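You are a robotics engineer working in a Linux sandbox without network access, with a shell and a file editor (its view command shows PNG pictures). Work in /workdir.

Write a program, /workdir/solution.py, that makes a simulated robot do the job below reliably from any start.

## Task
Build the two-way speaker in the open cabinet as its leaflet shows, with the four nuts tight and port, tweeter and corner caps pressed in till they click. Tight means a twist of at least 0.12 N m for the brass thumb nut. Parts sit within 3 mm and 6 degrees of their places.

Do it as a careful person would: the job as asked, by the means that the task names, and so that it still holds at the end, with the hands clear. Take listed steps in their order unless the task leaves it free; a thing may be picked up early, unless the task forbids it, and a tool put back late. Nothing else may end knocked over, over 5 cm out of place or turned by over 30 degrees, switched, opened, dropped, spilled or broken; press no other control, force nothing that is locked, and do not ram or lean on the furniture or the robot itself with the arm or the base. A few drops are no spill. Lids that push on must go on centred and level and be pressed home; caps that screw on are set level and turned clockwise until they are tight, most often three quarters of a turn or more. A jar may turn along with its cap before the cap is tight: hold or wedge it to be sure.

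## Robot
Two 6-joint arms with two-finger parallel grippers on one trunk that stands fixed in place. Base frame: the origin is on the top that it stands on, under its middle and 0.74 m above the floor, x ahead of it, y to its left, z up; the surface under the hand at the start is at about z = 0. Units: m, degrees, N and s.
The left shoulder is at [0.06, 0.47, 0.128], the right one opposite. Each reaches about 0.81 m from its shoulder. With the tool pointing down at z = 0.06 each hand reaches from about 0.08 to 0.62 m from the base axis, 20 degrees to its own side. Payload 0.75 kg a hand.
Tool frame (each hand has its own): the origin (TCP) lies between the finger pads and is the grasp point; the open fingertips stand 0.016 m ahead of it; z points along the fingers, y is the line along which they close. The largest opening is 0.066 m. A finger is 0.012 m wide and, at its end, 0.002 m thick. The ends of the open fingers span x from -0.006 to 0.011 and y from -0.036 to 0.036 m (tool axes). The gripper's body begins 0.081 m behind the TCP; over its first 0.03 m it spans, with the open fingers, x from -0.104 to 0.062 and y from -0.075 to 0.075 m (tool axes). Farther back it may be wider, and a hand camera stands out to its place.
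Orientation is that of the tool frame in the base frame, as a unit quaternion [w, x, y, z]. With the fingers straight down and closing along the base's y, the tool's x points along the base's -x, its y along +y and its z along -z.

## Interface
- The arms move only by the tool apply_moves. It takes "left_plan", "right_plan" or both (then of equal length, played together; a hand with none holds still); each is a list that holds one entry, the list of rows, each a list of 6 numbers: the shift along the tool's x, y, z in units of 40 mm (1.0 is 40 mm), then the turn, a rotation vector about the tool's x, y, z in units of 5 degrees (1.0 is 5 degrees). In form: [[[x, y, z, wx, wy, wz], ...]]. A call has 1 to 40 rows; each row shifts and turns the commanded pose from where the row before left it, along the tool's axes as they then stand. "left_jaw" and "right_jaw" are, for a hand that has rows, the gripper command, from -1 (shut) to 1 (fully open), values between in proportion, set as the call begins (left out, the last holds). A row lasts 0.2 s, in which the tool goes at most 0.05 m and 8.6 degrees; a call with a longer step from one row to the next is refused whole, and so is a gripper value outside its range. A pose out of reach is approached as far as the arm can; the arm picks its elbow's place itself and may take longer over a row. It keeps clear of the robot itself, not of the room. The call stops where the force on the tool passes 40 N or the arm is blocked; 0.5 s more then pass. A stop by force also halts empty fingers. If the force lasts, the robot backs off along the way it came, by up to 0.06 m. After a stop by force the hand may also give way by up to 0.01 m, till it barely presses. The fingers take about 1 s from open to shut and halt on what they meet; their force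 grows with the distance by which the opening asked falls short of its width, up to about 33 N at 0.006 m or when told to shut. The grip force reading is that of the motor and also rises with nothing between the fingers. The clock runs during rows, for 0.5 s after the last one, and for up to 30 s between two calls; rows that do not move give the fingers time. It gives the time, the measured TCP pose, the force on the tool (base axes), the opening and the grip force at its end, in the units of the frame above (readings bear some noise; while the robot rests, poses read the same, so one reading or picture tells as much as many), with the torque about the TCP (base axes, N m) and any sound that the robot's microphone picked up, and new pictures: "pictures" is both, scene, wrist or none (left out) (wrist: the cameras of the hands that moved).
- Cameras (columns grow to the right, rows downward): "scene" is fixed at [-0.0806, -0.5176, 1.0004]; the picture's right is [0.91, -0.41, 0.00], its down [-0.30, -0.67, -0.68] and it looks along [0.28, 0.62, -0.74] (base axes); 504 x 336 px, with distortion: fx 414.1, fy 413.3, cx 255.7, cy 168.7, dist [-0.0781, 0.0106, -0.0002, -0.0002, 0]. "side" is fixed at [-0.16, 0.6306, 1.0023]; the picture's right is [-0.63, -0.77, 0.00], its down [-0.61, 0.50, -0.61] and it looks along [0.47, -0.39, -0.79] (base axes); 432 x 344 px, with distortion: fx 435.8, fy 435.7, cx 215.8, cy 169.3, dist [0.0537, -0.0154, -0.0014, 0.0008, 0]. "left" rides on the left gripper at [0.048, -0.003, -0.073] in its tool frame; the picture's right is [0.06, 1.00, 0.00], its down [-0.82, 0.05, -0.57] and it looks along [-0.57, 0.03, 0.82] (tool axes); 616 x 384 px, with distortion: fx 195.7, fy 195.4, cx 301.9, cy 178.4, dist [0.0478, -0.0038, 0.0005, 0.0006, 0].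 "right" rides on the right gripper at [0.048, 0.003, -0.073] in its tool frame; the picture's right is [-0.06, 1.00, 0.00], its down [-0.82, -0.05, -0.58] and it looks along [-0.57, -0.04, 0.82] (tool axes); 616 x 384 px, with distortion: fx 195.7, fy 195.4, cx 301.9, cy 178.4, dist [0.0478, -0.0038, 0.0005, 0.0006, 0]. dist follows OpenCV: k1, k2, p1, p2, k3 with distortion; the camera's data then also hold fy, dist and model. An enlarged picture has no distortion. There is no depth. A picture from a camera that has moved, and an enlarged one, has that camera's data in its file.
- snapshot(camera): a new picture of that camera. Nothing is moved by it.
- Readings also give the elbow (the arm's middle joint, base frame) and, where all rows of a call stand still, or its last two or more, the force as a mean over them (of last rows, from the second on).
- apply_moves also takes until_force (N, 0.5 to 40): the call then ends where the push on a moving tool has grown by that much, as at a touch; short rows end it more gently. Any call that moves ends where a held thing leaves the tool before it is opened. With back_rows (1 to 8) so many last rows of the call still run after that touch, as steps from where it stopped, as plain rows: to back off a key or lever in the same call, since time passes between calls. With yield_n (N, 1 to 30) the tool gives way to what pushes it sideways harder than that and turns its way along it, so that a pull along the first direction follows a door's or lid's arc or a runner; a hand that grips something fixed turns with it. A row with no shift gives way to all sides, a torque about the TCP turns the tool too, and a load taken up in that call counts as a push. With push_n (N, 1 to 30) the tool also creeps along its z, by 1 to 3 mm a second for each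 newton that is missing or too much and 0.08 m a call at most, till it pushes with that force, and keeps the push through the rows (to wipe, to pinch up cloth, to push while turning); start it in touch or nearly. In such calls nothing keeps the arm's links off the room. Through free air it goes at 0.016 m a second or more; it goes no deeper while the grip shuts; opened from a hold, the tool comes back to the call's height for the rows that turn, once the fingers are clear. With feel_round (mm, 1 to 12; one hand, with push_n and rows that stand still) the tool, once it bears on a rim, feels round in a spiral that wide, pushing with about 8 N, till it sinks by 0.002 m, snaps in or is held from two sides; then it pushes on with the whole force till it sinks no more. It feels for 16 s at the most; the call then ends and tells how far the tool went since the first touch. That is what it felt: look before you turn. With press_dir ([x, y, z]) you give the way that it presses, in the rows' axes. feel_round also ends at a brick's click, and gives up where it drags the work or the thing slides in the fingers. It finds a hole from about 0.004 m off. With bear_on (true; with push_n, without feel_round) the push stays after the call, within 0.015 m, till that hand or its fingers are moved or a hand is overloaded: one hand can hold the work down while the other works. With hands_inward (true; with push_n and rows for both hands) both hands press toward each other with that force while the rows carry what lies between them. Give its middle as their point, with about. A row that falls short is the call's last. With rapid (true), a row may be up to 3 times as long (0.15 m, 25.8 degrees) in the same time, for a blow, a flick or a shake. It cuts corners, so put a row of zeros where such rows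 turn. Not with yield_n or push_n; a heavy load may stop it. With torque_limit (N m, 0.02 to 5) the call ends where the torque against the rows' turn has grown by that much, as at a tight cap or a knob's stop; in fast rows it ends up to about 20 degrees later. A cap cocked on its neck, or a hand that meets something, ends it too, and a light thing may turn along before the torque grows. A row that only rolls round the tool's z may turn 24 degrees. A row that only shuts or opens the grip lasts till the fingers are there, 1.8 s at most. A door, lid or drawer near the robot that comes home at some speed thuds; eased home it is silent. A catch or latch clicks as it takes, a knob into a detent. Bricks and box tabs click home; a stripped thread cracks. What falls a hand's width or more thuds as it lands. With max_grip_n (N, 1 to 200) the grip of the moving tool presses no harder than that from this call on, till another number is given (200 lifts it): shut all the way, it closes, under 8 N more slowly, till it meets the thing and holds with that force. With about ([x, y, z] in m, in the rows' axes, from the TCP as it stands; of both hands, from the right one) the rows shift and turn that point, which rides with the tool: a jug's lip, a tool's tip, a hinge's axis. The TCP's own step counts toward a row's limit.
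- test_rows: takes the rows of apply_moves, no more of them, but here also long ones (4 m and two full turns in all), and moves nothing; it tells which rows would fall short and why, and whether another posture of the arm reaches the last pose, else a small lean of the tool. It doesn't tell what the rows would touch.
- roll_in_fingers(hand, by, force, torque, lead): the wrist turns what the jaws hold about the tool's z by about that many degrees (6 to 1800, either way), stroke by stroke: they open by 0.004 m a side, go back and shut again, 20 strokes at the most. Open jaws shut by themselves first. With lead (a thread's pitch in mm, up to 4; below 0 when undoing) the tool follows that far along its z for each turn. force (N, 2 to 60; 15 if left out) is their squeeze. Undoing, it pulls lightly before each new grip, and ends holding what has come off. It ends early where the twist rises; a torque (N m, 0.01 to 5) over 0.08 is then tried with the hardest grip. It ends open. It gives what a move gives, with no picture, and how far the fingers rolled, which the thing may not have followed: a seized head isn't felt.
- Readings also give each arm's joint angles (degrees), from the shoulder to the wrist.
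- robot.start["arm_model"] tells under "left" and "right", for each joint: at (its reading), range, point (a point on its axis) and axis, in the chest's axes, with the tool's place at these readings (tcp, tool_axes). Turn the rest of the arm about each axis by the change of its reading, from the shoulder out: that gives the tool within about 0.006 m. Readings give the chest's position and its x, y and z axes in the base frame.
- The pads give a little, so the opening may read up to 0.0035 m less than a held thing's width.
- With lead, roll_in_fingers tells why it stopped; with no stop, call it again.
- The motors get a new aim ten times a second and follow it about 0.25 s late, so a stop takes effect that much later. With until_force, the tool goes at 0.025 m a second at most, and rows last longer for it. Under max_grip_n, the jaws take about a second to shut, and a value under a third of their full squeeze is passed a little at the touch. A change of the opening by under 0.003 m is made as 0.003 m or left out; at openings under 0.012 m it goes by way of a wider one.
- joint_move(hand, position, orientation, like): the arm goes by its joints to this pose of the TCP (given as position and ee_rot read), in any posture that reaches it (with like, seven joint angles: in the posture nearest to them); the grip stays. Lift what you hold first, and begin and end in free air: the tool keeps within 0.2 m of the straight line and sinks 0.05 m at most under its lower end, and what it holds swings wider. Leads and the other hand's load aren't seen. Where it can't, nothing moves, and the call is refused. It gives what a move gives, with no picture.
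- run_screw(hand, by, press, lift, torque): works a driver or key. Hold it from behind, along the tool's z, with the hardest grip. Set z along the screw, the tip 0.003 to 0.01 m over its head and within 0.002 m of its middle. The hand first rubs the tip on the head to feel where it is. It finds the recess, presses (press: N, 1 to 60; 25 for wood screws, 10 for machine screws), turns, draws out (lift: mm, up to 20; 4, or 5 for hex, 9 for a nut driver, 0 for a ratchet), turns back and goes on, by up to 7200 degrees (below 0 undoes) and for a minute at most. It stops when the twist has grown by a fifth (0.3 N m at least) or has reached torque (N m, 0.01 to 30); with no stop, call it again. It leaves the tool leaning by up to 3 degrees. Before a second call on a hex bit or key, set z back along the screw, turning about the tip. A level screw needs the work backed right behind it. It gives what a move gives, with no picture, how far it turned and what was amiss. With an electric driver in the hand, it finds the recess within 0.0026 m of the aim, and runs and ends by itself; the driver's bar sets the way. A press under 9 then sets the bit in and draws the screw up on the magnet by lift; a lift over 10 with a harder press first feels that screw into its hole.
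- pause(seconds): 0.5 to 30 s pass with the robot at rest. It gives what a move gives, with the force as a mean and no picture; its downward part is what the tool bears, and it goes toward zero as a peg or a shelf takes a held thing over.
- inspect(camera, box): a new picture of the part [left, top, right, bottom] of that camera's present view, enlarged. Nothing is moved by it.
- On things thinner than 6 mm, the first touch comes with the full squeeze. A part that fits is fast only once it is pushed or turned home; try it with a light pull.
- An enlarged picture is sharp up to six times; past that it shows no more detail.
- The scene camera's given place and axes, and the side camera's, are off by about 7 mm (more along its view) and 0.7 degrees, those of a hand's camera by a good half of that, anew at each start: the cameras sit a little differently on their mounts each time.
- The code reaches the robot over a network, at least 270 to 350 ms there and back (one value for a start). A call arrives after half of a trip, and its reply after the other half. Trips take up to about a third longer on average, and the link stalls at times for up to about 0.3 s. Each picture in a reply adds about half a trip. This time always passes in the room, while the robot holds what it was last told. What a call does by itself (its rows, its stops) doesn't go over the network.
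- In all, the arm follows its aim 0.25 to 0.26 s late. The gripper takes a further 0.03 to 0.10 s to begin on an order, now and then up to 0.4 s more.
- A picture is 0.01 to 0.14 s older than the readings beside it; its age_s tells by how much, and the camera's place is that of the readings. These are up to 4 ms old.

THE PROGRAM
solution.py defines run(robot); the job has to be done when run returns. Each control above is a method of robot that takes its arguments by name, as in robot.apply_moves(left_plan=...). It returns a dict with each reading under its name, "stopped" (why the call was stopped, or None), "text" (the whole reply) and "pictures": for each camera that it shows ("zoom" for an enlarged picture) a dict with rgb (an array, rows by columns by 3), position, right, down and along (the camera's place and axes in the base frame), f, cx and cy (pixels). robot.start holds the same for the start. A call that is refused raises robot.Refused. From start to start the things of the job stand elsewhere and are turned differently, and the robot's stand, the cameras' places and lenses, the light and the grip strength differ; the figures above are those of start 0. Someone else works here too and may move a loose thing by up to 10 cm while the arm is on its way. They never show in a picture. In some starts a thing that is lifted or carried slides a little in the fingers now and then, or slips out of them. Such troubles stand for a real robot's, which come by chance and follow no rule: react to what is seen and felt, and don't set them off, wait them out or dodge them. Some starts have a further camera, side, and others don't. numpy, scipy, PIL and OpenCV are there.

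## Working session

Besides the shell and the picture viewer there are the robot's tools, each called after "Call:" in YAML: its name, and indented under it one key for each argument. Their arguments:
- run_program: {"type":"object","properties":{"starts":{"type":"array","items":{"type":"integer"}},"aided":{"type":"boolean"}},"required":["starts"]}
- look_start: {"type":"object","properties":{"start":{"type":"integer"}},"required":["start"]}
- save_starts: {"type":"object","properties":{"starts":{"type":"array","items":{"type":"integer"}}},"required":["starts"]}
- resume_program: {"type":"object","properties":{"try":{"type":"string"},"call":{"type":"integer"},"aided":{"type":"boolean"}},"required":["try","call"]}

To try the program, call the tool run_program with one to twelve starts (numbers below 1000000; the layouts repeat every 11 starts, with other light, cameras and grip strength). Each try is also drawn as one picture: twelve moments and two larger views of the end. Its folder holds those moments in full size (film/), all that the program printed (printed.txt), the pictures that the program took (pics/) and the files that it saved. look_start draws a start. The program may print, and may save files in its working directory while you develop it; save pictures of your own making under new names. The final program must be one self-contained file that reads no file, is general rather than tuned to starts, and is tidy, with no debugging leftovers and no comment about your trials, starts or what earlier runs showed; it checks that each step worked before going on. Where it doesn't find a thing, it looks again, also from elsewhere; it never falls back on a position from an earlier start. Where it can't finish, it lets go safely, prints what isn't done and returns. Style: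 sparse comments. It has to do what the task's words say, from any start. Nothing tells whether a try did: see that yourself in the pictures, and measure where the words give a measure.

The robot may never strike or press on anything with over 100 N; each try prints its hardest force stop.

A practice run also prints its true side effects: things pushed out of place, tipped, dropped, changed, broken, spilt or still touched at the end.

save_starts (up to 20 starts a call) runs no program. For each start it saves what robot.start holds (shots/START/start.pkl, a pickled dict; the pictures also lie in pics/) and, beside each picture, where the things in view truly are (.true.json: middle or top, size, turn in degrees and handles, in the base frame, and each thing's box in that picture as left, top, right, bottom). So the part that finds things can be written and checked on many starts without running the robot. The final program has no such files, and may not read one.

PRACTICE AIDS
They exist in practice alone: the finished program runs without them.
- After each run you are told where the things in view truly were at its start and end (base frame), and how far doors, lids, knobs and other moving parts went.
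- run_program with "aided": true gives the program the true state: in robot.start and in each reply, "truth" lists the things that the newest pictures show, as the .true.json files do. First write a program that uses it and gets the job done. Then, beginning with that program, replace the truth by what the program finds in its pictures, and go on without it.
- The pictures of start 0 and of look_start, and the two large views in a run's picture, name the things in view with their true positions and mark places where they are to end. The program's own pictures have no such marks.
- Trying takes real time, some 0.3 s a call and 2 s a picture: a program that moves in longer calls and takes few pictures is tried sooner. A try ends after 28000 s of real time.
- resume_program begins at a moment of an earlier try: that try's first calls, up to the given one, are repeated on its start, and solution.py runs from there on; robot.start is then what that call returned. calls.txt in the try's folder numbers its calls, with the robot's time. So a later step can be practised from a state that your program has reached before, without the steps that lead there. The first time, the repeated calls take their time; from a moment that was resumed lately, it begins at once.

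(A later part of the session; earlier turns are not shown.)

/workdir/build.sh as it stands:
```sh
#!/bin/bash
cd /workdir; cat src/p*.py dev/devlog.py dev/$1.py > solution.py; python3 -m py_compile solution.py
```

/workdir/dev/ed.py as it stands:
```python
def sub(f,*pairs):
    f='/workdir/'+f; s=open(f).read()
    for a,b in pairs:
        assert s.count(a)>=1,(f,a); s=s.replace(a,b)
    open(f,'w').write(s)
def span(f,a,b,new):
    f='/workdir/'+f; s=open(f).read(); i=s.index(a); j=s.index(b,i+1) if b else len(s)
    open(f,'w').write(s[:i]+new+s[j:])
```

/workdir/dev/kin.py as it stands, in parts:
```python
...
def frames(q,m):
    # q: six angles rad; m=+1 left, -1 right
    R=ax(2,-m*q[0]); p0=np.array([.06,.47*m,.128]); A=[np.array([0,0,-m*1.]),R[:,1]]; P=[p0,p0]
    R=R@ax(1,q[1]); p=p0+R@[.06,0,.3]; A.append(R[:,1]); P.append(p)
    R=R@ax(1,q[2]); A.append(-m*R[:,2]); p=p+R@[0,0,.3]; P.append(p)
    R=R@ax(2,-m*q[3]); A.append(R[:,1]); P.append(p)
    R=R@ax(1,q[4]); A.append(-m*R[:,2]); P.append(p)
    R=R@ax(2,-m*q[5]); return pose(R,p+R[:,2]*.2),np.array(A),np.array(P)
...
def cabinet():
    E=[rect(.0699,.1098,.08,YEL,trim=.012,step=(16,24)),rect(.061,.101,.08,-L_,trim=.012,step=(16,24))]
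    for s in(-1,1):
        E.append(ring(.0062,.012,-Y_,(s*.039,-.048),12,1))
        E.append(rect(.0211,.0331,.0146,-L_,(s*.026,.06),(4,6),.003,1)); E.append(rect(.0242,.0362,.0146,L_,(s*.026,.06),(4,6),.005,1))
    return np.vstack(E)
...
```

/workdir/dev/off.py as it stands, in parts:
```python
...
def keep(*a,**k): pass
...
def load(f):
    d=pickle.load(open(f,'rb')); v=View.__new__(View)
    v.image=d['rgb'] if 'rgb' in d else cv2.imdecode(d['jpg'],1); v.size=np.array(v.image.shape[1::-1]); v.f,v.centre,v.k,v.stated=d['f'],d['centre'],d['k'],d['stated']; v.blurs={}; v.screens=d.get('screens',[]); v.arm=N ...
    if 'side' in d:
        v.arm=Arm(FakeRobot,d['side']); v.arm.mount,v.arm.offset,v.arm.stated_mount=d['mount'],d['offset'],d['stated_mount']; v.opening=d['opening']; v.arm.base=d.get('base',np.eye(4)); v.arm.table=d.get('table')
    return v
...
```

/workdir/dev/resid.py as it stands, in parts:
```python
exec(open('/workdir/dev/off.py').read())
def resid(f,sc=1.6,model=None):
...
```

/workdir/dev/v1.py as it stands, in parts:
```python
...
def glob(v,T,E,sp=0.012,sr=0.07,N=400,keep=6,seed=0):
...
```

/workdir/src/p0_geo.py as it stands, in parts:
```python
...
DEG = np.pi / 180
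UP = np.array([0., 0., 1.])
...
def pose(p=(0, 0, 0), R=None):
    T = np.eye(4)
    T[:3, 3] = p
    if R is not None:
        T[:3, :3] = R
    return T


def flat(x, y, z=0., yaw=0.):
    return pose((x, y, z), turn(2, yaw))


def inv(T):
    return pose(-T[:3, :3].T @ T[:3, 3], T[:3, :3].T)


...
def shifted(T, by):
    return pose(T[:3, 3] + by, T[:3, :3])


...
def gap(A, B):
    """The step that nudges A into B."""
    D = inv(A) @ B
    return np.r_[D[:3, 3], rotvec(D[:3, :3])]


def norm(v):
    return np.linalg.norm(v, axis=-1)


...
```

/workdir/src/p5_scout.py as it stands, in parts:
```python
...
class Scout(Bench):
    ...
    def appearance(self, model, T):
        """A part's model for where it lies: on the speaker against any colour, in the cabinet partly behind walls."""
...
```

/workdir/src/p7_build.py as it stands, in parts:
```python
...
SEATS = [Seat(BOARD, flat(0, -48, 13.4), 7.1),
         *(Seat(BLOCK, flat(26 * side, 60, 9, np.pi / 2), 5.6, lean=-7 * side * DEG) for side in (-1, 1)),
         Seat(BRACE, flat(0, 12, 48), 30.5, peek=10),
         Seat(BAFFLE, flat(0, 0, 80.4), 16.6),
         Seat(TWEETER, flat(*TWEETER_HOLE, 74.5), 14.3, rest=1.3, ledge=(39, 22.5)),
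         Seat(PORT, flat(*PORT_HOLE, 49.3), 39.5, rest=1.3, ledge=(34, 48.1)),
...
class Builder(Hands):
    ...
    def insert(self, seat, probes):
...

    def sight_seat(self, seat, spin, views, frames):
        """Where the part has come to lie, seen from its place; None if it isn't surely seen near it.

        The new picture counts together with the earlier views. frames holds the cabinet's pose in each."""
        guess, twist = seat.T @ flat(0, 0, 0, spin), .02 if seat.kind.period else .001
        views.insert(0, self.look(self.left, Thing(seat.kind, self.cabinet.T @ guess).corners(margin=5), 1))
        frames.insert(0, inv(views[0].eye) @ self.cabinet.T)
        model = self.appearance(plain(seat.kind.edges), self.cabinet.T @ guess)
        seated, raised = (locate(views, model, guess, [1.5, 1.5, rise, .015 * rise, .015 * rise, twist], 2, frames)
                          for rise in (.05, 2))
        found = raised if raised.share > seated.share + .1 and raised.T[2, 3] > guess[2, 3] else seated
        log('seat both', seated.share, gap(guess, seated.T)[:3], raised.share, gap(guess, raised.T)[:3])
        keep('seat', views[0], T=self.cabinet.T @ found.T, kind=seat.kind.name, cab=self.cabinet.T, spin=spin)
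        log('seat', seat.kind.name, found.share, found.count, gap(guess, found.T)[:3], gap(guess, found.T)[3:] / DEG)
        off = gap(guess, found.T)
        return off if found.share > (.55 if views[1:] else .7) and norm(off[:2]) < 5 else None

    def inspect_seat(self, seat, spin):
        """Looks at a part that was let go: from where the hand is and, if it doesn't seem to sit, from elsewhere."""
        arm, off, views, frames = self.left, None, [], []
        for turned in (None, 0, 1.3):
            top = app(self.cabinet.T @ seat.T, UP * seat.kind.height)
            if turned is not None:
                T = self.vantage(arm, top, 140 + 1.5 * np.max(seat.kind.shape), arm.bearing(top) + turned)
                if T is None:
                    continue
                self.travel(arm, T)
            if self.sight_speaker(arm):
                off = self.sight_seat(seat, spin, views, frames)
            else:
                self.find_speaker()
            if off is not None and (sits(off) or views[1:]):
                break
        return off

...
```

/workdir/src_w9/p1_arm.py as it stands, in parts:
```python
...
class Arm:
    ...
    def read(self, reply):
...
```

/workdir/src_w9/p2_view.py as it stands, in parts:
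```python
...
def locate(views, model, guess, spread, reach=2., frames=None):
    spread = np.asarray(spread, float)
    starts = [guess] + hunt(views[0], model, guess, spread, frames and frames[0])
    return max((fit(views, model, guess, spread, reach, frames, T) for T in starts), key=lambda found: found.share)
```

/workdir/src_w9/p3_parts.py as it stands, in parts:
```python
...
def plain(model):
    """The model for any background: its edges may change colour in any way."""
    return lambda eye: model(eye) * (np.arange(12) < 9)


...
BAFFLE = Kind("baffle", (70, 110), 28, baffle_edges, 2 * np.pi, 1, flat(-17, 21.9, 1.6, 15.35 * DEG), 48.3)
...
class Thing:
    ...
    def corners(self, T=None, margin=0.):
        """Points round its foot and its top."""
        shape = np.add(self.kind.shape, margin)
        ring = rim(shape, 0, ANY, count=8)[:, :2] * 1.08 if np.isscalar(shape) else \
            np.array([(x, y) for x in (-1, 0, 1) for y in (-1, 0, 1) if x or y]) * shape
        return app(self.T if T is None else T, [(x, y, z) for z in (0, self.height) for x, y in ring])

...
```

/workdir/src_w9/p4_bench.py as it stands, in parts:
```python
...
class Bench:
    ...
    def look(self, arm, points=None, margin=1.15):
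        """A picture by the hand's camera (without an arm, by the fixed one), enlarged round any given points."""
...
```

Call:
run_program:
  starts: [82,83,86,92]

```text
start 82: the program ran to its end; ended at 534 s after 259 calls; force stops 0; side effects: none; picture: runs/040_start82/film.png
truly, at the start (base frame, m): open speaker cabinet middle [0.367, 0.201, 0.049], turned -95.0 degrees; crossover board middle [0.183, 0.079, 0.013], turned -109.0 degrees; wooden brace middle [0.506, 0.476, 0.015], turned 79.0 degrees; damping block middle [0.451, 0.011, 0.015], turned -91.0 degrees; damping block middle [0.483, -0.071, 0.015], turned 180.0 degrees; speaker baffle middle [0.264, 0.445, 0.026], turned -168.0 degrees; square woofer middle [0.306, 0.042, 0.028], turned 90.0 degrees; orange washer middle [0.155, 0.225, 0.003], turned -145.0 degrees; orange washer middle [0.392, 0.053, 0.003], turned -114.0 degrees; orange washer middle [0.321, -0.126, 0.003], turned 48.0 degrees; orange washer middle [0.505, -0.159, 0.003], turned 16.0 degrees; port tube middle [0.56, -0.065, 0.024], turned 93.0 degrees; dome tweeter middle [0.259, -0.137, 0.014], turned -92.0 degrees; brass thumb nut middle [0.389, 0.005, 0.006], turned 81.0 degrees; grey corner cap middle [0.143, 0.328, 0.007], turned -120.0 degrees; brass thumb nut middle [0.414, -0.08, 0.006], turned 84.0 degrees
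truly, at the end (base frame, m): open speaker cabinet middle [0.368, 0.202, 0.049], turned -95.0 degrees; crossover board middle [0.321, 0.205, 0.026], turned -95.0 degrees; wooden brace middle [0.506, 0.476, 0.015], turned 79.0 degrees; damping block middle [0.424, 0.233, 0.03], turned -92.0 degrees; damping block middle [0.483, -0.071, 0.015], turned 180.0 degrees; speaker baffle middle [0.264, 0.445, 0.026], turned -168.0 degrees; square woofer middle [0.306, 0.042, 0.028], turned 90.0 degrees; orange washer middle [0.155, 0.225, 0.003], turned -145.0 degrees; orange washer middle [0.392, 0.053, 0.003], turned -114.0 degrees; orange washer middle [0.321, -0.126, 0.003], turned 48.0 degrees; orange washer middle [0.505, -0.159, 0.003], turned 16.0 degrees; port tube middle [0.56, -0.065, 0.024], turned 93.0 degrees; dome tweeter middle [0.259, -0.137, 0.014], turned -92.0 degrees; brass thumb nut middle [0.389, 0.005, 0.006], turned 81.0 degrees; grey corner cap middle [0.143, 0.328, 0.007], turned -120.0 degrees; brass thumb nut middle [0.414, -0.08, 0.006], turned 84.0 degrees
TROUBLE 1 the damping block is out of reach

start 83: the program ran to its end; ended at 1680 s after 760 calls; force stops 0; side effects: none; picture: runs/040_start83/film.png
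truly, at the start (base frame, m): open speaker cabinet middle [0.36, 0.19, 0.049], turned -90.0 degrees; crossover board middle [0.056, 0.12, 0.013], turned -69.0 degrees; wooden brace middle [0.474, 0.506, 0.015], turned 21.0 degrees; damping block middle [0.485, 0.044, 0.015], turned -108.0 degrees; damping block middle [0.387, -0.143, 0.015], turned -149.0 degrees; speaker baffle middle [0.268, 0.355, 0.026], turned -89.0 degrees; square woofer middle [0.381, 0.012, 0.028], turned -93.0 degrees; orange washer middle [0.18, -0.072, 0.003], turned -63.0 degrees; orange washer middle [0.16, 0.025, 0.003], turned -75.0 degrees; orange washer middle [0.212, -0.033, 0.003], turned 27.0 degrees; orange washer middle [0.498, -0.161, 0.003], turned 108.0 degrees; port tube middle [0.542, -0.078, 0.024], turned 75.0 degrees; dome tweeter middle [0.634, -0.11, 0.014], turned -90.0 degrees; brass thumb nut middle [0.165, 0.095, 0.006], turned -171.0 degrees; grey corner cap middle [0.459, 0.308, 0.007], turned 150.0 degrees; brass thumb nut middle [0.306, -0.103, 0.006], turned 69.0 degrees
truly, at the end (base frame, m): open speaker cabinet middle [0.36, 0.191, 0.049], turned -90.0 degrees; crossover board middle [0.312, 0.191, 0.026], turned -90.0 degrees; wooden brace middle [0.373, 0.191, 0.063], turned -90.0 degrees; damping block middle [0.419, 0.217, 0.024], turned -90.0 degrees; damping block middle [0.419, 0.166, 0.024], turned -90.0 degrees; speaker baffle middle [0.359, 0.191, 0.094], turned -90.0 degrees; square woofer middle [0.381, 0.012, 0.028], turned -93.0 degrees; orange washer middle [0.18, -0.072, 0.003], turned -63.0 degrees; orange washer middle [0.16, 0.025, 0.003], turned -75.0 degrees; orange washer middle [0.212, -0.033, 0.003], turned 27.0 degrees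; orange washer middle [0.498, -0.161, 0.003], turned 108.0 degrees; port tube middle [0.422, 0.15, 0.103], turned 62.0 degrees; dome tweeter middle [0.421, 0.219, 0.089], turned -99.0 degrees; brass thumb nut middle [0.165, 0.095, 0.006], turned -171.0 degrees; grey corner cap middle [0.459, 0.308, 0.007], turned 150.0 degrees; brass thumb nut middle [0.306, -0.103, 0.006], turned 69.0 degrees
TROUBLE 6 no port was found

start 86: the program ran to its end; ended at 1167 s after 650 calls; force stops 2, the hardest at 50 N; side effects: none; picture: runs/040_start86/film.png
truly, at the start (base frame, m): open speaker cabinet middle [0.363, 0.187, 0.049], turned -91.0 degrees; crossover board middle [0.169, 0.126, 0.013], turned -155.0 degrees; wooden brace middle [0.407, 0.505, 0.015], turned -1.0 degrees; damping block middle [0.47, 0.069, 0.015], turned -93.0 degrees; damping block middle [0.473, -0.184, 0.015], turned 99.0 degrees; speaker baffle middle [0.392, 0.36, 0.024], turned -86.0 degrees; square woofer middle [0.327, 0.034, 0.028], turned -94.0 degrees; orange washer middle [0.252, -0.067, 0.003], turned -16.0 degrees; orange washer middle [0.391, -0.068, 0.003], turned 52.0 degrees; orange washer middle [0.035, -0.07, 0.003], turned -39.0 degrees; orange washer middle [0.246, -0.01, 0.003], turned -128.0 degrees; port tube middle [0.126, -0.033, 0.024], turned -129.0 degrees; dome tweeter middle [0.67, -0.062, 0.014], turned 49.0 degrees; brass thumb nut middle [0.419, 0.009, 0.006], turned 117.0 degrees; grey corner cap middle [0.136, 0.266, 0.007], turned -161.0 degrees; brass thumb nut middle [0.141, 0.04, 0.006], turned 55.0 degrees
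truly, at the end (base frame, m): open speaker cabinet middle [0.369, 0.195, 0.049], turned -89.0 degrees; crossover board middle [0.32, 0.193, 0.026], turned -89.0 degrees; wooden brace middle [0.38, 0.195, 0.063], turned -89.0 degrees; damping block middle [0.429, 0.222, 0.024], turned -89.0 degrees; damping block middle [0.428, 0.17, 0.024], turned 91.0 degrees; speaker baffle middle [0.368, 0.195, 0.094], turned -89.0 degrees; square woofer middle [0.324, 0.195, 0.094], turned -89.0 degrees; orange washer middle [0.252, -0.067, 0.003], turned -16.0 degrees; orange washer middle [0.391, -0.068, 0.003], turned 52.0 degrees; orange washer middle [0.035, -0.07, 0.003], turned -39.0 degrees; orange washer middle [0.246, -0.01, 0.003], turned -128.0 degrees; port tube middle [0.431, 0.164, 0.073], turned -144.0 degrees; dome tweeter middle [0.43, 0.224, 0.089], turned 126.0 degrees; brass thumb nut middle [0.419, 0.009, 0.006], turned 117.0 degrees; grey corner cap middle [0.136, 0.266, 0.007], turned -161.0 degrees; brass thumb nut middle [0.141, 0.04, 0.006], turned 55.0 degrees
TROUBLE 7 no woofer was found

start 92: the program ran to its end; ended at 581 s after 303 calls; force stops 0; side effects: none; picture: runs/040_start92/film.png
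truly, at the start (base frame, m): open speaker cabinet middle [0.36, 0.19, 0.049], turned -90.0 degrees; crossover board middle [0.161, 0.248, 0.013], turned -158.0 degrees; wooden brace middle [0.455, 0.469, 0.015], turned -8.0 degrees; damping block middle [0.181, 0.151, 0.015], turned 109.0 degrees; damping block middle [0.617, -0.112, 0.015], turned 161.0 degrees; speaker baffle middle [0.358, 0.349, 0.026], turned -89.0 degrees; square woofer middle [0.341, 0.039, 0.028], turned 177.0 degrees; orange washer middle [0.266, -0.169, 0.003], turned 6.0 degrees; orange washer middle [0.257, -0.104, 0.003], turned 25.0 degrees; orange washer middle [0.263, 0.054, 0.003], turned 153.0 degrees; orange washer middle [0.491, -0.075, 0.003], turned 130.0 degrees; port tube middle [0.435, -0.127, 0.024], turned 30.0 degrees; dome tweeter middle [0.186, 0.061, 0.014], turned 168.0 degrees; brass thumb nut middle [0.43, 0.054, 0.006], turned -122.0 degrees; grey corner cap middle [0.274, 0.515, 0.007], turned -4.0 degrees; brass thumb nut middle [0.149, -0.15, 0.006], turned 70.0 degrees
truly, at the end (base frame, m): open speaker cabinet middle [0.36, 0.19, 0.049], turned -90.0 degrees; crossover board middle [0.313, 0.191, 0.026], turned 90.0 degrees; wooden brace middle [0.455, 0.469, 0.015], turned -8.0 degrees; damping block middle [0.42, 0.216, 0.024], turned -90.0 degrees; damping block middle [0.424, 0.166, 0.029], turned -82.0 degrees; speaker baffle middle [0.358, 0.349, 0.026], turned -89.0 degrees; square woofer middle [0.341, 0.039, 0.028], turned 177.0 degrees; orange washer middle [0.266, -0.169, 0.003], turned 6.0 degrees; orange washer middle [0.257, -0.104, 0.003], turned 25.0 degrees; orange washer middle [0.263, 0.054, 0.003], turned 153.0 degrees; orange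 washer middle [0.491, -0.075, 0.003], turned 130.0 degrees; port tube middle [0.435, -0.127, 0.024], turned 30.0 degrees; dome tweeter middle [0.186, 0.061, 0.014], turned 168.0 degrees; brass thumb nut middle [0.43, 0.054, 0.006], turned -122.0 degrees; grey corner cap middle [0.274, 0.515, 0.007], turned -4.0 degrees; brass thumb nut middle [0.149, -0.15, 0.006], turned 70.0 degrees
TROUBLE 2 the damping block is out of reach
```

```bash
cd /workdir && python3 - <<'E'
exec(open('/workdir/dev/ed.py').read())
span('src/p7_build.py','    def sight_seat(','    def inspect_seat(','''    def sight_seat(self, seat, spin, views, frames):
        """How far the part's hold lies from where it belongs; None if the part isn't surely seen near there.

        The new picture counts together with the earlier views. frames holds the cabinet's pose in each."""
        kind, guess = seat.kind, seat.T @ flat(0, 0, 0, spin)
        twist, hold = .02 if kind.period else .001, pose(kind.hold[:3, 3])
        views.insert(0, self.look(self.left, Thing(kind, self.cabinet.T @ guess).corners(margin=15 if views else 5), 1))
        frames.insert(0, inv(views[0].eye) @ self.cabinet.T)
        model = self.appearance(plain(kind.edges), self.cabinet.T @ guess)
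        seated, raised = (locate(views, model, guess, [1.5, 1.5, rise, .015 * rise, .015 * rise, twist], 2, frames)
                          for rise in (.05, 2))
        for rise in np.array([.35, .7, 1]) * seat.entry if max(seated.share, raised.share) < .7 else ():
            found = locate(views, model, shifted(guess, UP * rise), [4, 4, 4, .08, .08, 3 * twist], 2, frames)
            raised = found if found.share > max(raised.share, seated.share + .15) else raised
        found = raised if raised.share > seated.share + .1 and raised.T[2, 3] > guess[2, 3] else seated
        off = gap(guess @ hold, found.T @ hold)
        log('seat both', seated.share, gap(guess, seated.T)[:3], raised.share, gap(guess, raised.T)[:3])
        keep('seat', views[0], T=self.cabinet.T @ found.T, kind=seat.kind.name, cab=self.cabinet.T, spin=spin)
        log('seat', seat.kind.name, found.share, found.count, off[:3], off[3:] / DEG)
        return off if found.share > (.55 if views[1:] else .7) and norm(off[:2]) < 12 else None

''')
E
cat > /tmp/t5.py <<'E'
exec(open('/workdir/dev/off.py').read())
import re
def log(*a):
    if a[0]=='seat': print('   ',*[round(x,2) if isinstance(x,float) else x for x in a[2:]])
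def replay(run,calls,seat):
    B=Builder(FakeRobot); views,frames=[],[]
    if SEATS.index(seat)>=4: B.fitted=[Thing(BAFFLE,SEATS[4].T)]
    print(run,calls,seat.kind.name)
    for c in calls:
        v=load(f'/workdir/runs/{run}/k/{c:04d}_seat.pkl'); B.cabinet.T=v.d['cab']; B.look=lambda *a:v
        B.sight_seat(seat,v.d['spin'],views,frames)
for run,n in (('040_start82',1),('040_start83',6),('040_start86',7),('040_start92',2)):
    calls=sorted(int(os.path.basename(f)[:4]) for f in glob.glob(f'/workdir/runs/{run}/k/*_seat.pkl'))[-3:]
    replay(run,calls,SEATS[n])
replay('039_start86',[379,382],SEATS[3]); replay('033_start81',[460,463,466],SEATS[3])
E
python3 /tmp/t5.py; for s in 83 86; do grep "DROPPED\|=== state\|SETBACK the" runs/040_start$s/log.txt | cut -c1-70 | tr '\n' ';' | sed 's/wall [0-9]*//g'; echo; done
```

```text
040_start82 [207, 210, 213] damping block
    0.9 46 [-5.63  8.36  7.04] [2.41 2.63 0.74]
    0.8 88 [-5.39  8.38  6.23] [2.49 3.24 0.97]
    0.79 132 [-5.49  8.45  6.46] [2.29 2.97 0.88]
040_start83 [585, 588, 591] port
    0.18 9 [ 0.2  -3.55  0.  ] [0. 0. 0.]
    0.11 13 [ 2.76 -3.63  0.  ] [ 0.  0. -0.]
    0.12 22 [ 1.02 -3.51  0.  ] [ 0.  0. -0.]
040_start86 [559, 562, 565] woofer
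    0.97 116 [-0.93 -3.34 18.88] [-0.05  0.07  0.1 ]
    0.92 266 [-1.05 -3.46 19.15] [0.01 0.37 0.11]
    0.75 343 [-1.15 -3.51 19.21] [-0.04  0.38  0.12]
040_start92 [285, 288, 291] damping block
    0.95 55 [4.3  1.31 4.46] [ 4.65 -4.72  7.5 ]
    0.97 113 [4.18 1.2  4.55] [ 5.05 -5.14  7.64]
    0.95 165 [4.07 1.25 4.69] [ 4.86 -5.38  7.59]
039_start86 [379, 382] brace
    0.98 43 [ 1.2  -0.94 22.24] [ 0.31 10.34  1.55]
    0.92 80 [ 1.27 -0.52 22.57] [ 1.45 11.08  1.48]
033_start81 [460, 463, 466] brace
    0.36 19 [ 4.84 -1.27  0.01] [ 0.   -0.    1.22]
    0.37 37 [4.76 3.08 0.01] [-0.   -0.   -0.28]
    0.34 50 [ 0.52 -1.83  0.  ] [-0.   -0.   -0.95]
[59 142s] === state survey ;[71 180s] SETBACK the crossover slipped out of the fingers;[104 239s] DROPPED crossover 75.55 [ 0.66 -5.51  0.  ];[141 296s] === state crossover ;[183 375s] DROPPED damping block 51.74 [2.63 1.98 0.  ];[198 400s] SETBACK the damping block is not in its place;[269 544s] === state block ;[311 635s] DROPPED damping block 55.87 [-6.95  2.27  0.  ];[345 685s] === state block ;[370 732s] DROPPED brace 47.35 [-1.27 -0.99  0.  ];[413 800s] === state brace ;[449 859s] === state baffle ;[509 981s] DROPPED tweeter 34.27 [ 0.94 -0.51  0.  ];[536 1020s] === state tweeter ;[580 1107s] DROPPED port 63.61 [-0.41  1.16  0.  ];
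[59 135s] === state survey ;[82 190s] DROPPED crossover 20.69 [-1.48 -1.51  0.  ];[115 238s] === state crossover ;[183 359s] DROPPED damping block 50.2 [0.31 8.21 0.  ];[245 455s] === state block ;[286 537s] DROPPED damping block 54.2 [ 0.28 -1.57  0.  ];[325 594s] === state block ;[344 627s] DROPPED brace 56.71 [ 2.08 -0.48  0.  ];[384 684s] === state brace ;[410 724s] === state baffle ;[458 824s] DROPPED tweeter 29.35 [0.53 1.86 0.  ];[486 863s] === state tweeter ;[506 894s] DROPPED port 58.48 [ 2.43 -0.45  0.  ];[531 929s] === state port ;[554 964s] DROPPED woofer 27.61 [-2.41  0.45  0.  ];
```

```bash
cd /workdir && ./build.sh full && wc -l solution.py src/*.py
```

```text
  2315 solution.py
   101 src/p0_geo.py
   195 src/p1_arm.py
   197 src/p2_view.py
   321 src/p3_parts.py
   121 src/p3b_spots.py
   247 src/p4_bench.py
   355 src/p5_scout.py
   312 src/p6_hands.py
   412 src/p7_build.py
  4576 total
ctx5: speaker z from arm model (not picture); snap parts pressed from top (ledge); table left edge ~y580; set_down via free_place
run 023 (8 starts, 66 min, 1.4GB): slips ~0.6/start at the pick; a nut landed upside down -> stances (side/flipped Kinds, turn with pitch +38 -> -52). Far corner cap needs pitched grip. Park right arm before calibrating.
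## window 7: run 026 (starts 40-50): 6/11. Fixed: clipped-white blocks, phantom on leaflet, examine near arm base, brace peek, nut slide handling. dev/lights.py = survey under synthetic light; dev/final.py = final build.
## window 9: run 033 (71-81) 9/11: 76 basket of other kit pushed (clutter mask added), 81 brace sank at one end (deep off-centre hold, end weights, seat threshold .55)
```

```bash
cd /workdir && cat src/p7_build.py
```

```text
# ---------------------------------------------------------------- the job

class Seat:
    """A part's place in the cabinet's frame.

    The part starts to go in when it is entry above that place, and sinks by itself till it is rest above it.
    A part that snaps in has a ledge to press on: the opening of the fingers for that, and the ledge's height.
    The camera sees the place best with the hand moved by peek along its x."""

    def __init__(self, kind, T, entry, rest=0., lean=0., post=None, ledge=None, peek=0.):
        self.kind, self.T, self.entry, self.rest = kind, T, entry, rest
        self.lean, self.post, self.ledge, self.peek = lean, post, ledge, peek


def on_posts(kind, places, z, entry, **more):
    """Seats that are turned so that the fingers close square to the diagonal, where they have room."""
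    middle = np.mean(places, 0)
    poses = [flat(x, y, z, np.arctan2(np.sign(y - middle[1]), np.sign(x - middle[0]))) for x, y in places]
    return [Seat(kind, T, entry, peek=-10, **more) for T in poses]


SEATS = [Seat(BOARD, flat(0, -48, 13.4), 7.1),
         *(Seat(BLOCK, flat(26 * side, 60, 9, np.pi / 2), 5.6, lean=-7 * side * DEG) for side in (-1, 1)),
         Seat(BRACE, flat(0, 12, 48), 30.5, peek=10),
         Seat(BAFFLE, flat(0, 0, 80.4), 16.6),
         Seat(TWEETER, flat(*TWEETER_HOLE, 74.5), 14.3, rest=1.3, ledge=(39, 22.5)),
         Seat(PORT, flat(*PORT_HOLE, 49.3), 39.5, rest=1.3, ledge=(34, 48.1)),
         Seat(WOOFER, flat(*WOOFER_HOLE, 47.2), 18.8),
         *on_posts(WASHER, STUDS, 92.4, 15.6, post=stud_edges),
         *on_posts(NUT, STUDS, 97.4, 10.6, rest=4.3, post=stud_edges),
         *on_posts(CAP, PINS, 89.6, 7.4, rest=1.3, post=pin_edges, ledge=(0, 12.5))]
PROBES = np.array([(.3, 0, 0), (.3, 0, 0), (1.2, 0, 0), (-.9, 0, 0), (.3, 1, 0), (.3, -1, 0)])
STROKE = 150 * DEG
TIGHT = .22


def sits(off):
    return norm(off[:3]) < 3 and off[2] < 1.7 and norm(off[3:]) < 5 * DEG


class Builder(Hands):
    def aim(self, seat, spin, height):
        """The left hand's pose that holds the part this high above its seat."""
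        lean = pose(UP * BLOCK.shape[1] * abs(np.sin(seat.lean)), turn(0, seat.lean))
        return self.cabinet.T @ shifted(seat.T, height * UP) @ lean @ flat(0, 0, 0, spin) @ inv(self.left.grip)

    def ways_in(self, seat):
        """The turns and the least lean of the fingers at which the left hand reaches a seat without stretching."""
        arm, kind, T = self.left, seat.kind, self.cabinet.T @ seat.T
        ends = T, shifted(T, UP * self.height_over(seat))
        for bend in (34 * DEG, 25 * DEG, 0):
            for pitch in np.array([0] if kind is NUT else [0, -8, -16, -24]) * DEG:
                spins = []
                for spin in kind.spins(np.pi):
                    poses = [Grasp(arm, spin, 0, pitch).tool(kind, end) for end in ends]
                    if self.strain(arm, poses) < np.inf and arm.joints(poses[1])[2] > bend:
                        spins.append(spin)
                if spins:
                    return [(spin, pitch) for spin in (spins if kind is BAFFLE else kind.turns())]
        raise Trouble(f"the place of the {kind.name} is out of reach")

    def height_over(self, seat):
        return max(self.cabinet.height + 10 - seat.T[2, 3], seat.entry + (18 if seat.post else 10))

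    @property
    def pitch(self):
        return self.seat_ways[0][1]

    def best_spin(self, seat, heights):
        def cost(spin):
            poses = [self.aim(seat, spin, height) for height in heights]
            camera = app(inv(self.cabinet.T) @ poses[0], (50, 0, 0))
            return self.strain(self.left, poses) + .5 * norm(camera[:2]) / 100

        spin = min(seat.kind.turns(np.pi), key=cost)
        if cost(spin) == np.inf:
            raise Setback(f"the place of the {seat.kind.name} is out of reach")
        return spin

    def sight_post(self, seat):
        """Takes the aim from the stud or pin itself."""
        arm, foot = self.left, self.cabinet.T @ flat(*seat.T[:2, 3])
        view = self.look(arm, app(foot, [(x, y, z) for x, y in outline(8.) for z in (90, 108)]))
        view.hide(arm.held.corners(view.tool @ arm.grip))
        found = locate([view], seat.post, foot, [1.2, 1.2, .05, 2e-4, 2e-4, 1e-3], 1)
        keep('post', view, T=found.T, post=seat.post.__name__)
        log('post', found.share, found.count, gap(foot, found.T)[:3])
        if found.share > .7 and found.count > 20:
            self.cabinet.T = shifted(self.cabinet.T, found.T[:3, 3] - foot[:3, 3])

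    def line_up(self, seat):
        """Looks at the part in the hand and at the speaker. Says whether the hand is still over the seat."""
        arm, before = self.left, self.cabinet.T
        self.check_held(arm)
        if tilt_of(pose(R=downward(0, self.pitch)) @ arm.grip) > 9 * DEG:
            raise Setback(f"the {seat.kind.name} hangs askew in the fingers")
        if seat.kind in (BAFFLE, WOOFER):
            if not self.follow_speaker() and self.scene_error is not None:
                self.scene_error = None
                self.find_speaker()
                return False
        elif not self.sight_speaker(arm):
            self.find_speaker()
            return False
        if seat.post:
            self.sight_post(seat)
        return norm(app(self.cabinet.T, seat.T[:3, 3]) - app(before, seat.T[:3, 3])) < 8

    def bring_over(self, seat):
        """Brings the held part over its seat. Returns the spin at which it is to go in."""
        arm, above = self.left, self.height_over(seat)
        for attempt in range(4):
            spin = self.best_spin(seat, (0, above))
            self.travel(arm, self.aim(seat, spin, above) @ pose((seat.peek, 0, 0)))
            if self.line_up(seat):
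                break
        else:
            raise Setback(f"the {seat.kind.name} could not be lined up with its place")
        if above > seat.entry + 25:
            arm.line(self.aim(seat, spin, above - 4), 4)
            arm.line(self.aim(seat, spin, seat.entry + 10), 9, rest=1)
            self.check_held(arm)
            before = self.cabinet.T
            seen = seat.kind not in (WOOFER, BRACE) and self.sight_speaker(arm)
            if seen and norm(gap(before, self.cabinet.T)[:2]) > 2.5:
                self.cabinet.T = before
        elif seat.post:
            arm.line(self.aim(seat, spin, seat.entry + 10), 6)
        return spin

    def lower(self, seat, spin, height, pace):
        """Lowers the part, which may touch. Returns how far above that height it stays."""
        arm, goal = self.left, self.aim(seat, spin, height)
        arm.line(goal, pace, rest=1, free=False)
        miss = (inv(self.cabinet.T) @ arm.tool @ arm.grip - inv(self.cabinet.T) @ goal @ arm.grip)[:3, 3]
        log('lower', height, miss, arm.reply['left_ft_force'], arm.opening)
        return miss[2]

    def start_in(self, seat, spin):
        """A part that misses its way in is held up or tipped in the fingers. A washer may tip and still be on."""
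        arm, grip = self.left, self.left.grip
        arm.settle(self.aim(seat, spin, seat.entry + 1), grip[:3, 3], .55 if seat.kind is WASHER else .8, 5, 3)
        for deep, lag in [(6, 3.2)] + [(13, 4.5)] * (seat.kind is BRACE):
            if self.lower(seat, spin, seat.entry - deep, 1.) > lag or not self.sight_held(arm):
                return False
            if tilt_of(inv(grip) @ arm.grip) > (17 if seat.kind is WASHER else 4) * DEG or gap(grip, arm.grip)[2] > 2:
                return False
        arm.grip = pose(arm.grip[:3, 3], grip[:3, :3])
        return True

    def sink(self, seat, spin, height):
        """Says whether the part goes down as far as it should by itself."""
        lag, end = 0, seat.rest - 2
        while height > end and lag < 4.5:
            height = max(height - 12, end)
            lag = self.lower(seat, spin, height, 2.5)
        return height + lag < seat.rest + 2.3

    def insert(self, seat, probes):
        arm = self.left
        for attempt in range(4):
            spin = self.bring_over(seat)
            probe = arm.tool[:3, :3] @ next(probes) * (.85 if seat.post else 1.2)
            self.cabinet.T = shifted(self.cabinet.T, probe)
            entered = self.start_in(seat, spin) and self.sink(seat, spin, seat.entry - 6)
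            self.cabinet.T = shifted(self.cabinet.T, -probe)
            if entered:
                return spin
            log('not in')
            arm.relax()
            arm.line(shifted(arm.tool, UP * (seat.T[2, 3] + seat.entry + 8 - (arm.tool @ arm.grip)[2, 3])), 4)
        raise Setback(f"the {seat.kind.name} would not go in")

    def clicked(self):
        return "snap" in self.left.sounds or "click" in self.left.sounds

    def press_home(self, seat, spin):
        """Sets the fingertips on top of the part, and presses harder and harder till there is a click."""
        arm, (opening, ledge) = self.left, seat.ledge
        tip = np.array([7.5 if self.pitch else PAD, 0, TIP])
        T = self.cabinet.T @ seat.T @ pose(UP * (ledge + seat.rest), downward(spin, self.pitch)) @ pose(-tip)
        arm.line(shifted(T, 8 * UP), 4)
        arm.jaws(opening)
        arm.settle(shifted(T, 2 * UP), tip, 1., 5, 3)
        arm.line(shifted(T, -UP), 1., rest=1, free=False)
        for _ in range(10):
            if self.clicked() or arm.press(5, 3, 1):
                break
            log('press', app(inv(self.cabinet.T), app(arm.tool, tip)) - UP * ledge, arm.reply['left_ft_force'], arm.opening)
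        arm.relax()
        arm.line(shifted(T, 6 * UP), 4)
        return self.clicked()

    def tighten(self, twists):
        """Turns a snug nut on in small steps. Says whether it is tight; None if it turns out to run freely.

        Past tight the fingers slide on it, and turning on then would wring them off it."""
        arm = self.left
        for step in range(12):
            arm.roll(5 * DEG, 6 * DEG)
            twists.append(arm.reply["left_moment"][2])
            borne = np.sum(np.array(twists) > .16)
            if step and (np.mean(twists[-2:]) > TIGHT or twists[-1] > TIGHT + .035 or borne > 5):
                log('tight', twists)
                return True
            if step and twists[-1] < .04 and max(twists[-min(step + 1, 3):]) > .15:
                log('slid', twists)
                return False
        log('not tight', twists)
        return None

    def centre_on_nut(self, seat, rise=0.):
        """Brings the open fingers round a nut on its stud. They may have strayed, or have dragged the speaker along."""
        arm, nut = self.left, Thing(NUT, shifted(self.cabinet.T @ seat.T, 2 * UP))
        expected = app(nut.T, 9 * UP)
        if self.sight(arm, nut):
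            self.cabinet.T = shifted(self.cabinet.T, (app(nut.T, 9 * UP) - expected) * (1, 1, 0))
        goal = app(self.cabinet.T @ seat.T, (0, 0, 5.5 + TIP + rise))
        miss = arm.tool[:3, 3] - goal
        log('stroke', miss, 'nut moved', app(nut.T, 9 * UP) - expected, 'in tool', app(inv(arm.tool), app(nut.T, 9 * UP)))
        if norm(miss[:2]) > 2 or abs(miss[2]) > 2.7:
            arm.settle(pose(goal, downward(yaw_of(arm.tool @ pose(R=downward(0))))), within=1.2, drop=3, tries=2)

    def screw_on(self, seat, twists):
        """Runs the nut down stroke by stroke. Says whether it is tight. twists holds what it has borne so far."""
        arm = self.left
        arm.held, snug = None, bool(twists)
        for _ in range(16):
            if snug:
                tight, snug = self.tighten(twists), False
                if tight is not None:
                    return tight
            else:
                stopped = arm.roll(max(arm.q[5] + STROKE, DEG), 20 * DEG, torque_limit=.09)
                snug = bool(stopped) or arm.reply["left_moment"][2] > .14
            arm.jaws(NUT.width + 16)
            arm.roll(arm.q[5] - STROKE, 23 * DEG)
            self.centre_on_nut(seat)
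            arm.jaws(0)
            if not self.grips(arm, NUT):
                break
        return False

    def sight_seat(self, seat, spin, views, frames):
        """How far the part's hold lies from where it belongs; None if the part isn't surely seen near there.

        The new picture counts together with the earlier views. frames holds the cabinet's pose in each."""
        kind, guess = seat.kind, seat.T @ flat(0, 0, 0, spin)
        twist, hold = .02 if kind.period else .001, pose(kind.hold[:3, 3])
        views.insert(0, self.look(self.left, Thing(kind, self.cabinet.T @ guess).corners(margin=15 if views else 5), 1))
        frames.insert(0, inv(views[0].eye) @ self.cabinet.T)
        model = self.appearance(plain(kind.edges), self.cabinet.T @ guess)
        seated, raised = (locate(views, model, guess, [1.5, 1.5, rise, .015 * rise, .015 * rise, twist], 2, frames)
                          for rise in (.05, 2))
        for rise in np.array([.35, .7, 1]) * seat.entry if max(seated.share, raised.share) < .7 else ():
            found = locate(views, model, shifted(guess, UP * rise), [4, 4, 4, .08, .08, 3 * twist], 2, frames)
            raised = found if found.share > max(raised.share, seated.share + .15) else raised
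        found = raised if raised.share > seated.share + .1 and raised.T[2, 3] > guess[2, 3] else seated
        off = gap(guess @ hold, found.T @ hold)
        log('seat both', seated.share, gap(guess, seated.T)[:3], raised.share, gap(guess, raised.T)[:3])
        keep('seat', views[0], T=self.cabinet.T @ found.T, kind=seat.kind.name, cab=self.cabinet.T, spin=spin)
        log('seat', seat.kind.name, found.share, found.count, off[:3], off[3:] / DEG)
        return off if found.share > (.55 if views[1:] else .7) and norm(off[:2]) < 12 else None

    def inspect_seat(self, seat, spin):
        """Looks at a part that was let go: from where the hand is and, if it doesn't seem to sit, from elsewhere."""
        arm, off, views, frames = self.left, None, [], []
        for turned in (None, 0, 1.3):
            top = app(self.cabinet.T @ seat.T, UP * seat.kind.height)
            if turned is not None:
                T = self.vantage(arm, top, 140 + 1.5 * np.max(seat.kind.shape), arm.bearing(top) + turned)
                if T is None:
                    continue
                self.travel(arm, T)
            if self.sight_speaker(arm):
                off = self.sight_seat(seat, spin, views, frames)
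            else:
                self.find_speaker()
            if off is not None and (sits(off) or views[1:]):
                break
        return off

    def deliver(self, seat, probes):
        """Puts the part into its seat, and returns its spin. If it slips out right over the seat, it may fall in."""
        arm = self.left
        try:
            return self.insert(seat, probes)
        except Setback:
            spin = min(seat.kind.turns(np.pi), key=lambda spin: norm(gap(arm.tool, self.aim(seat, spin, 0))[3:]))
            above = self.aim(seat, spin, self.height_over(seat) + 5)
            arm.jaws(0)
            if arm.opening > 3 or norm((arm.tool - above)[:2, 3]) > 15:
                raise
        log('SETBACK lost over the seat')
        arm.held = None
        arm.line(above @ pose((seat.peek, 0, 0)), 8, rest=1)
        arm.jaws(seat.kind.width + 7)
        return spin

    def fasten(self, seat, spin, twists):
        """Screws the part on or presses it home if it needs that, and leaves it. Says whether it is fast."""
        arm = self.left
        fast = seat.kind is not NUT or self.screw_on(seat, twists)
        if seat.kind is not NUT:
            arm.relax()
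        opening = min(max(arm.opening, seat.kind.width - 2) + 9, FULL_OPENING)
        self.let_go(arm, opening)
        above = shifted(arm.tool, UP * HOVER)
        if seat.ledge and not self.clicked():
            fast = self.press_home(seat, spin)
        arm.line(above, 8, rest=1, opening=opening)
        if seat.peek > 0:
            arm.line(above @ pose((seat.peek, 0, -10)), 8, rest=1)
        return fast

    def regrip(self, seat, spin, off):
        """Goes back to a part that lies so far off its place. Unless turning or pressing will do, it is lifted out."""
        arm, kind = self.left, seat.kind
        arm.grip = shifted(arm.grip, pad_point(kind) - app(arm.grip, kind.hold[:3, 3]))
        goal = shifted(self.aim(seat, spin, 0), turn(2, yaw_of(self.cabinet.T @ seat.T) + spin) @ off[:3])
        if norm(gap(arm.tool, shifted(goal, HOVER * UP))[:3]) > 7:
            self.travel(arm, shifted(goal, HOVER * UP))
        if kind is NUT:
            self.centre_on_nut(seat, off[2])
            arm.jaws(0)
        elif not seat.ledge or off[2] > 4:
            arm.settle(goal, drop=12, tries=2)
            arm.jaws(0)
            if self.grips(arm, kind):
                arm.held = Thing(kind, arm.tool @ arm.grip)
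                arm.line(shifted(arm.tool, UP * (seat.entry + 8)), 4, rest=1)
                self.sight_held(arm, 2.)

    def mount(self, seat, probes):
        arm, twists = self.left, []
        arm.sounds = ""
        for attempt in range(5):
            brought = bool(arm.held)
            if brought:
                spin = self.deliver(seat, probes)
            fast = bool(arm.held) == brought and self.fasten(seat, spin, twists)
            self.fitted.append(Thing(seat.kind, seat.T))
            self.cabinet.height = 110 if self.has(BAFFLE) else CABINET.height
            off = self.inspect_seat(seat, spin)
            if fast and off is not None and sits(off):
                return
            self.fitted.pop()
            log('NOT SEATED', fast)
            if off is None:
                self.search(seat.kind, app(self.cabinet.T, seat.T[:3, 3]))
                raise Setback(f"the {seat.kind.name} is not in its place")
            if attempt < 4:
                self.regrip(seat, spin, off)
        raise Trouble(f"the {seat.kind.name} could not be made fast in its place")

    def install(self, seat):
        probes = cycle(PROBES)
        for attempt in range(10):
            try:
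                if attempt:
                    self.recover()
                    self.find_speaker()
                if seat.kind in (BAFFLE, WOOFER):
                    self.mark_speaker()
                self.seat_ways = self.ways_in(seat)
                self.fetch(seat.kind)
                return self.mount(seat, probes)
            except Setback as setback:
                log('SETBACK', setback)
                trouble = setback
        raise Trouble(str(trouble))

    def prepare(self):
        for attempt in range(3):
            try:
                self.find_cabinet()
                self.calibrate()
                self.mark_speaker()
                views = self.survey()
                if any(self.missing(kind) for kind in KIT if kind.height > 20):
                    self.survey((.3, .25), views)
                return
            except Setback as setback:
                log('SETBACK', setback)
                trouble = setback
        raise Trouble(str(trouble))

    def withdraw(self, arm):
        """Puts down whatever the hand holds, and takes it away."""
        if arm.held and arm.opening > 3:
            self.set_down(arm)
        self.let_go(arm, min(arm.opening + 9, FULL_OPENING))
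        self.park(arm)


def run(robot):
    builder, to_do = Builder(robot), list(SEATS)
    try:
        builder.prepare()
        while to_do:
            builder.install(to_do[0])
            del to_do[0]
        print("The speaker is built.")
    except (Trouble, robot.Refused, np.linalg.LinAlgError) as trouble:
        print(f"Stopped: {trouble}. Not fitted: {', '.join(seat.kind.name for seat in to_do)}.")
    for arm in (builder.left, builder.right):
        try:
            builder.withdraw(arm)
        except (Trouble, robot.Refused) as trouble:
            print(f"The {arm.side} hand is not clear: {trouble}.")
```

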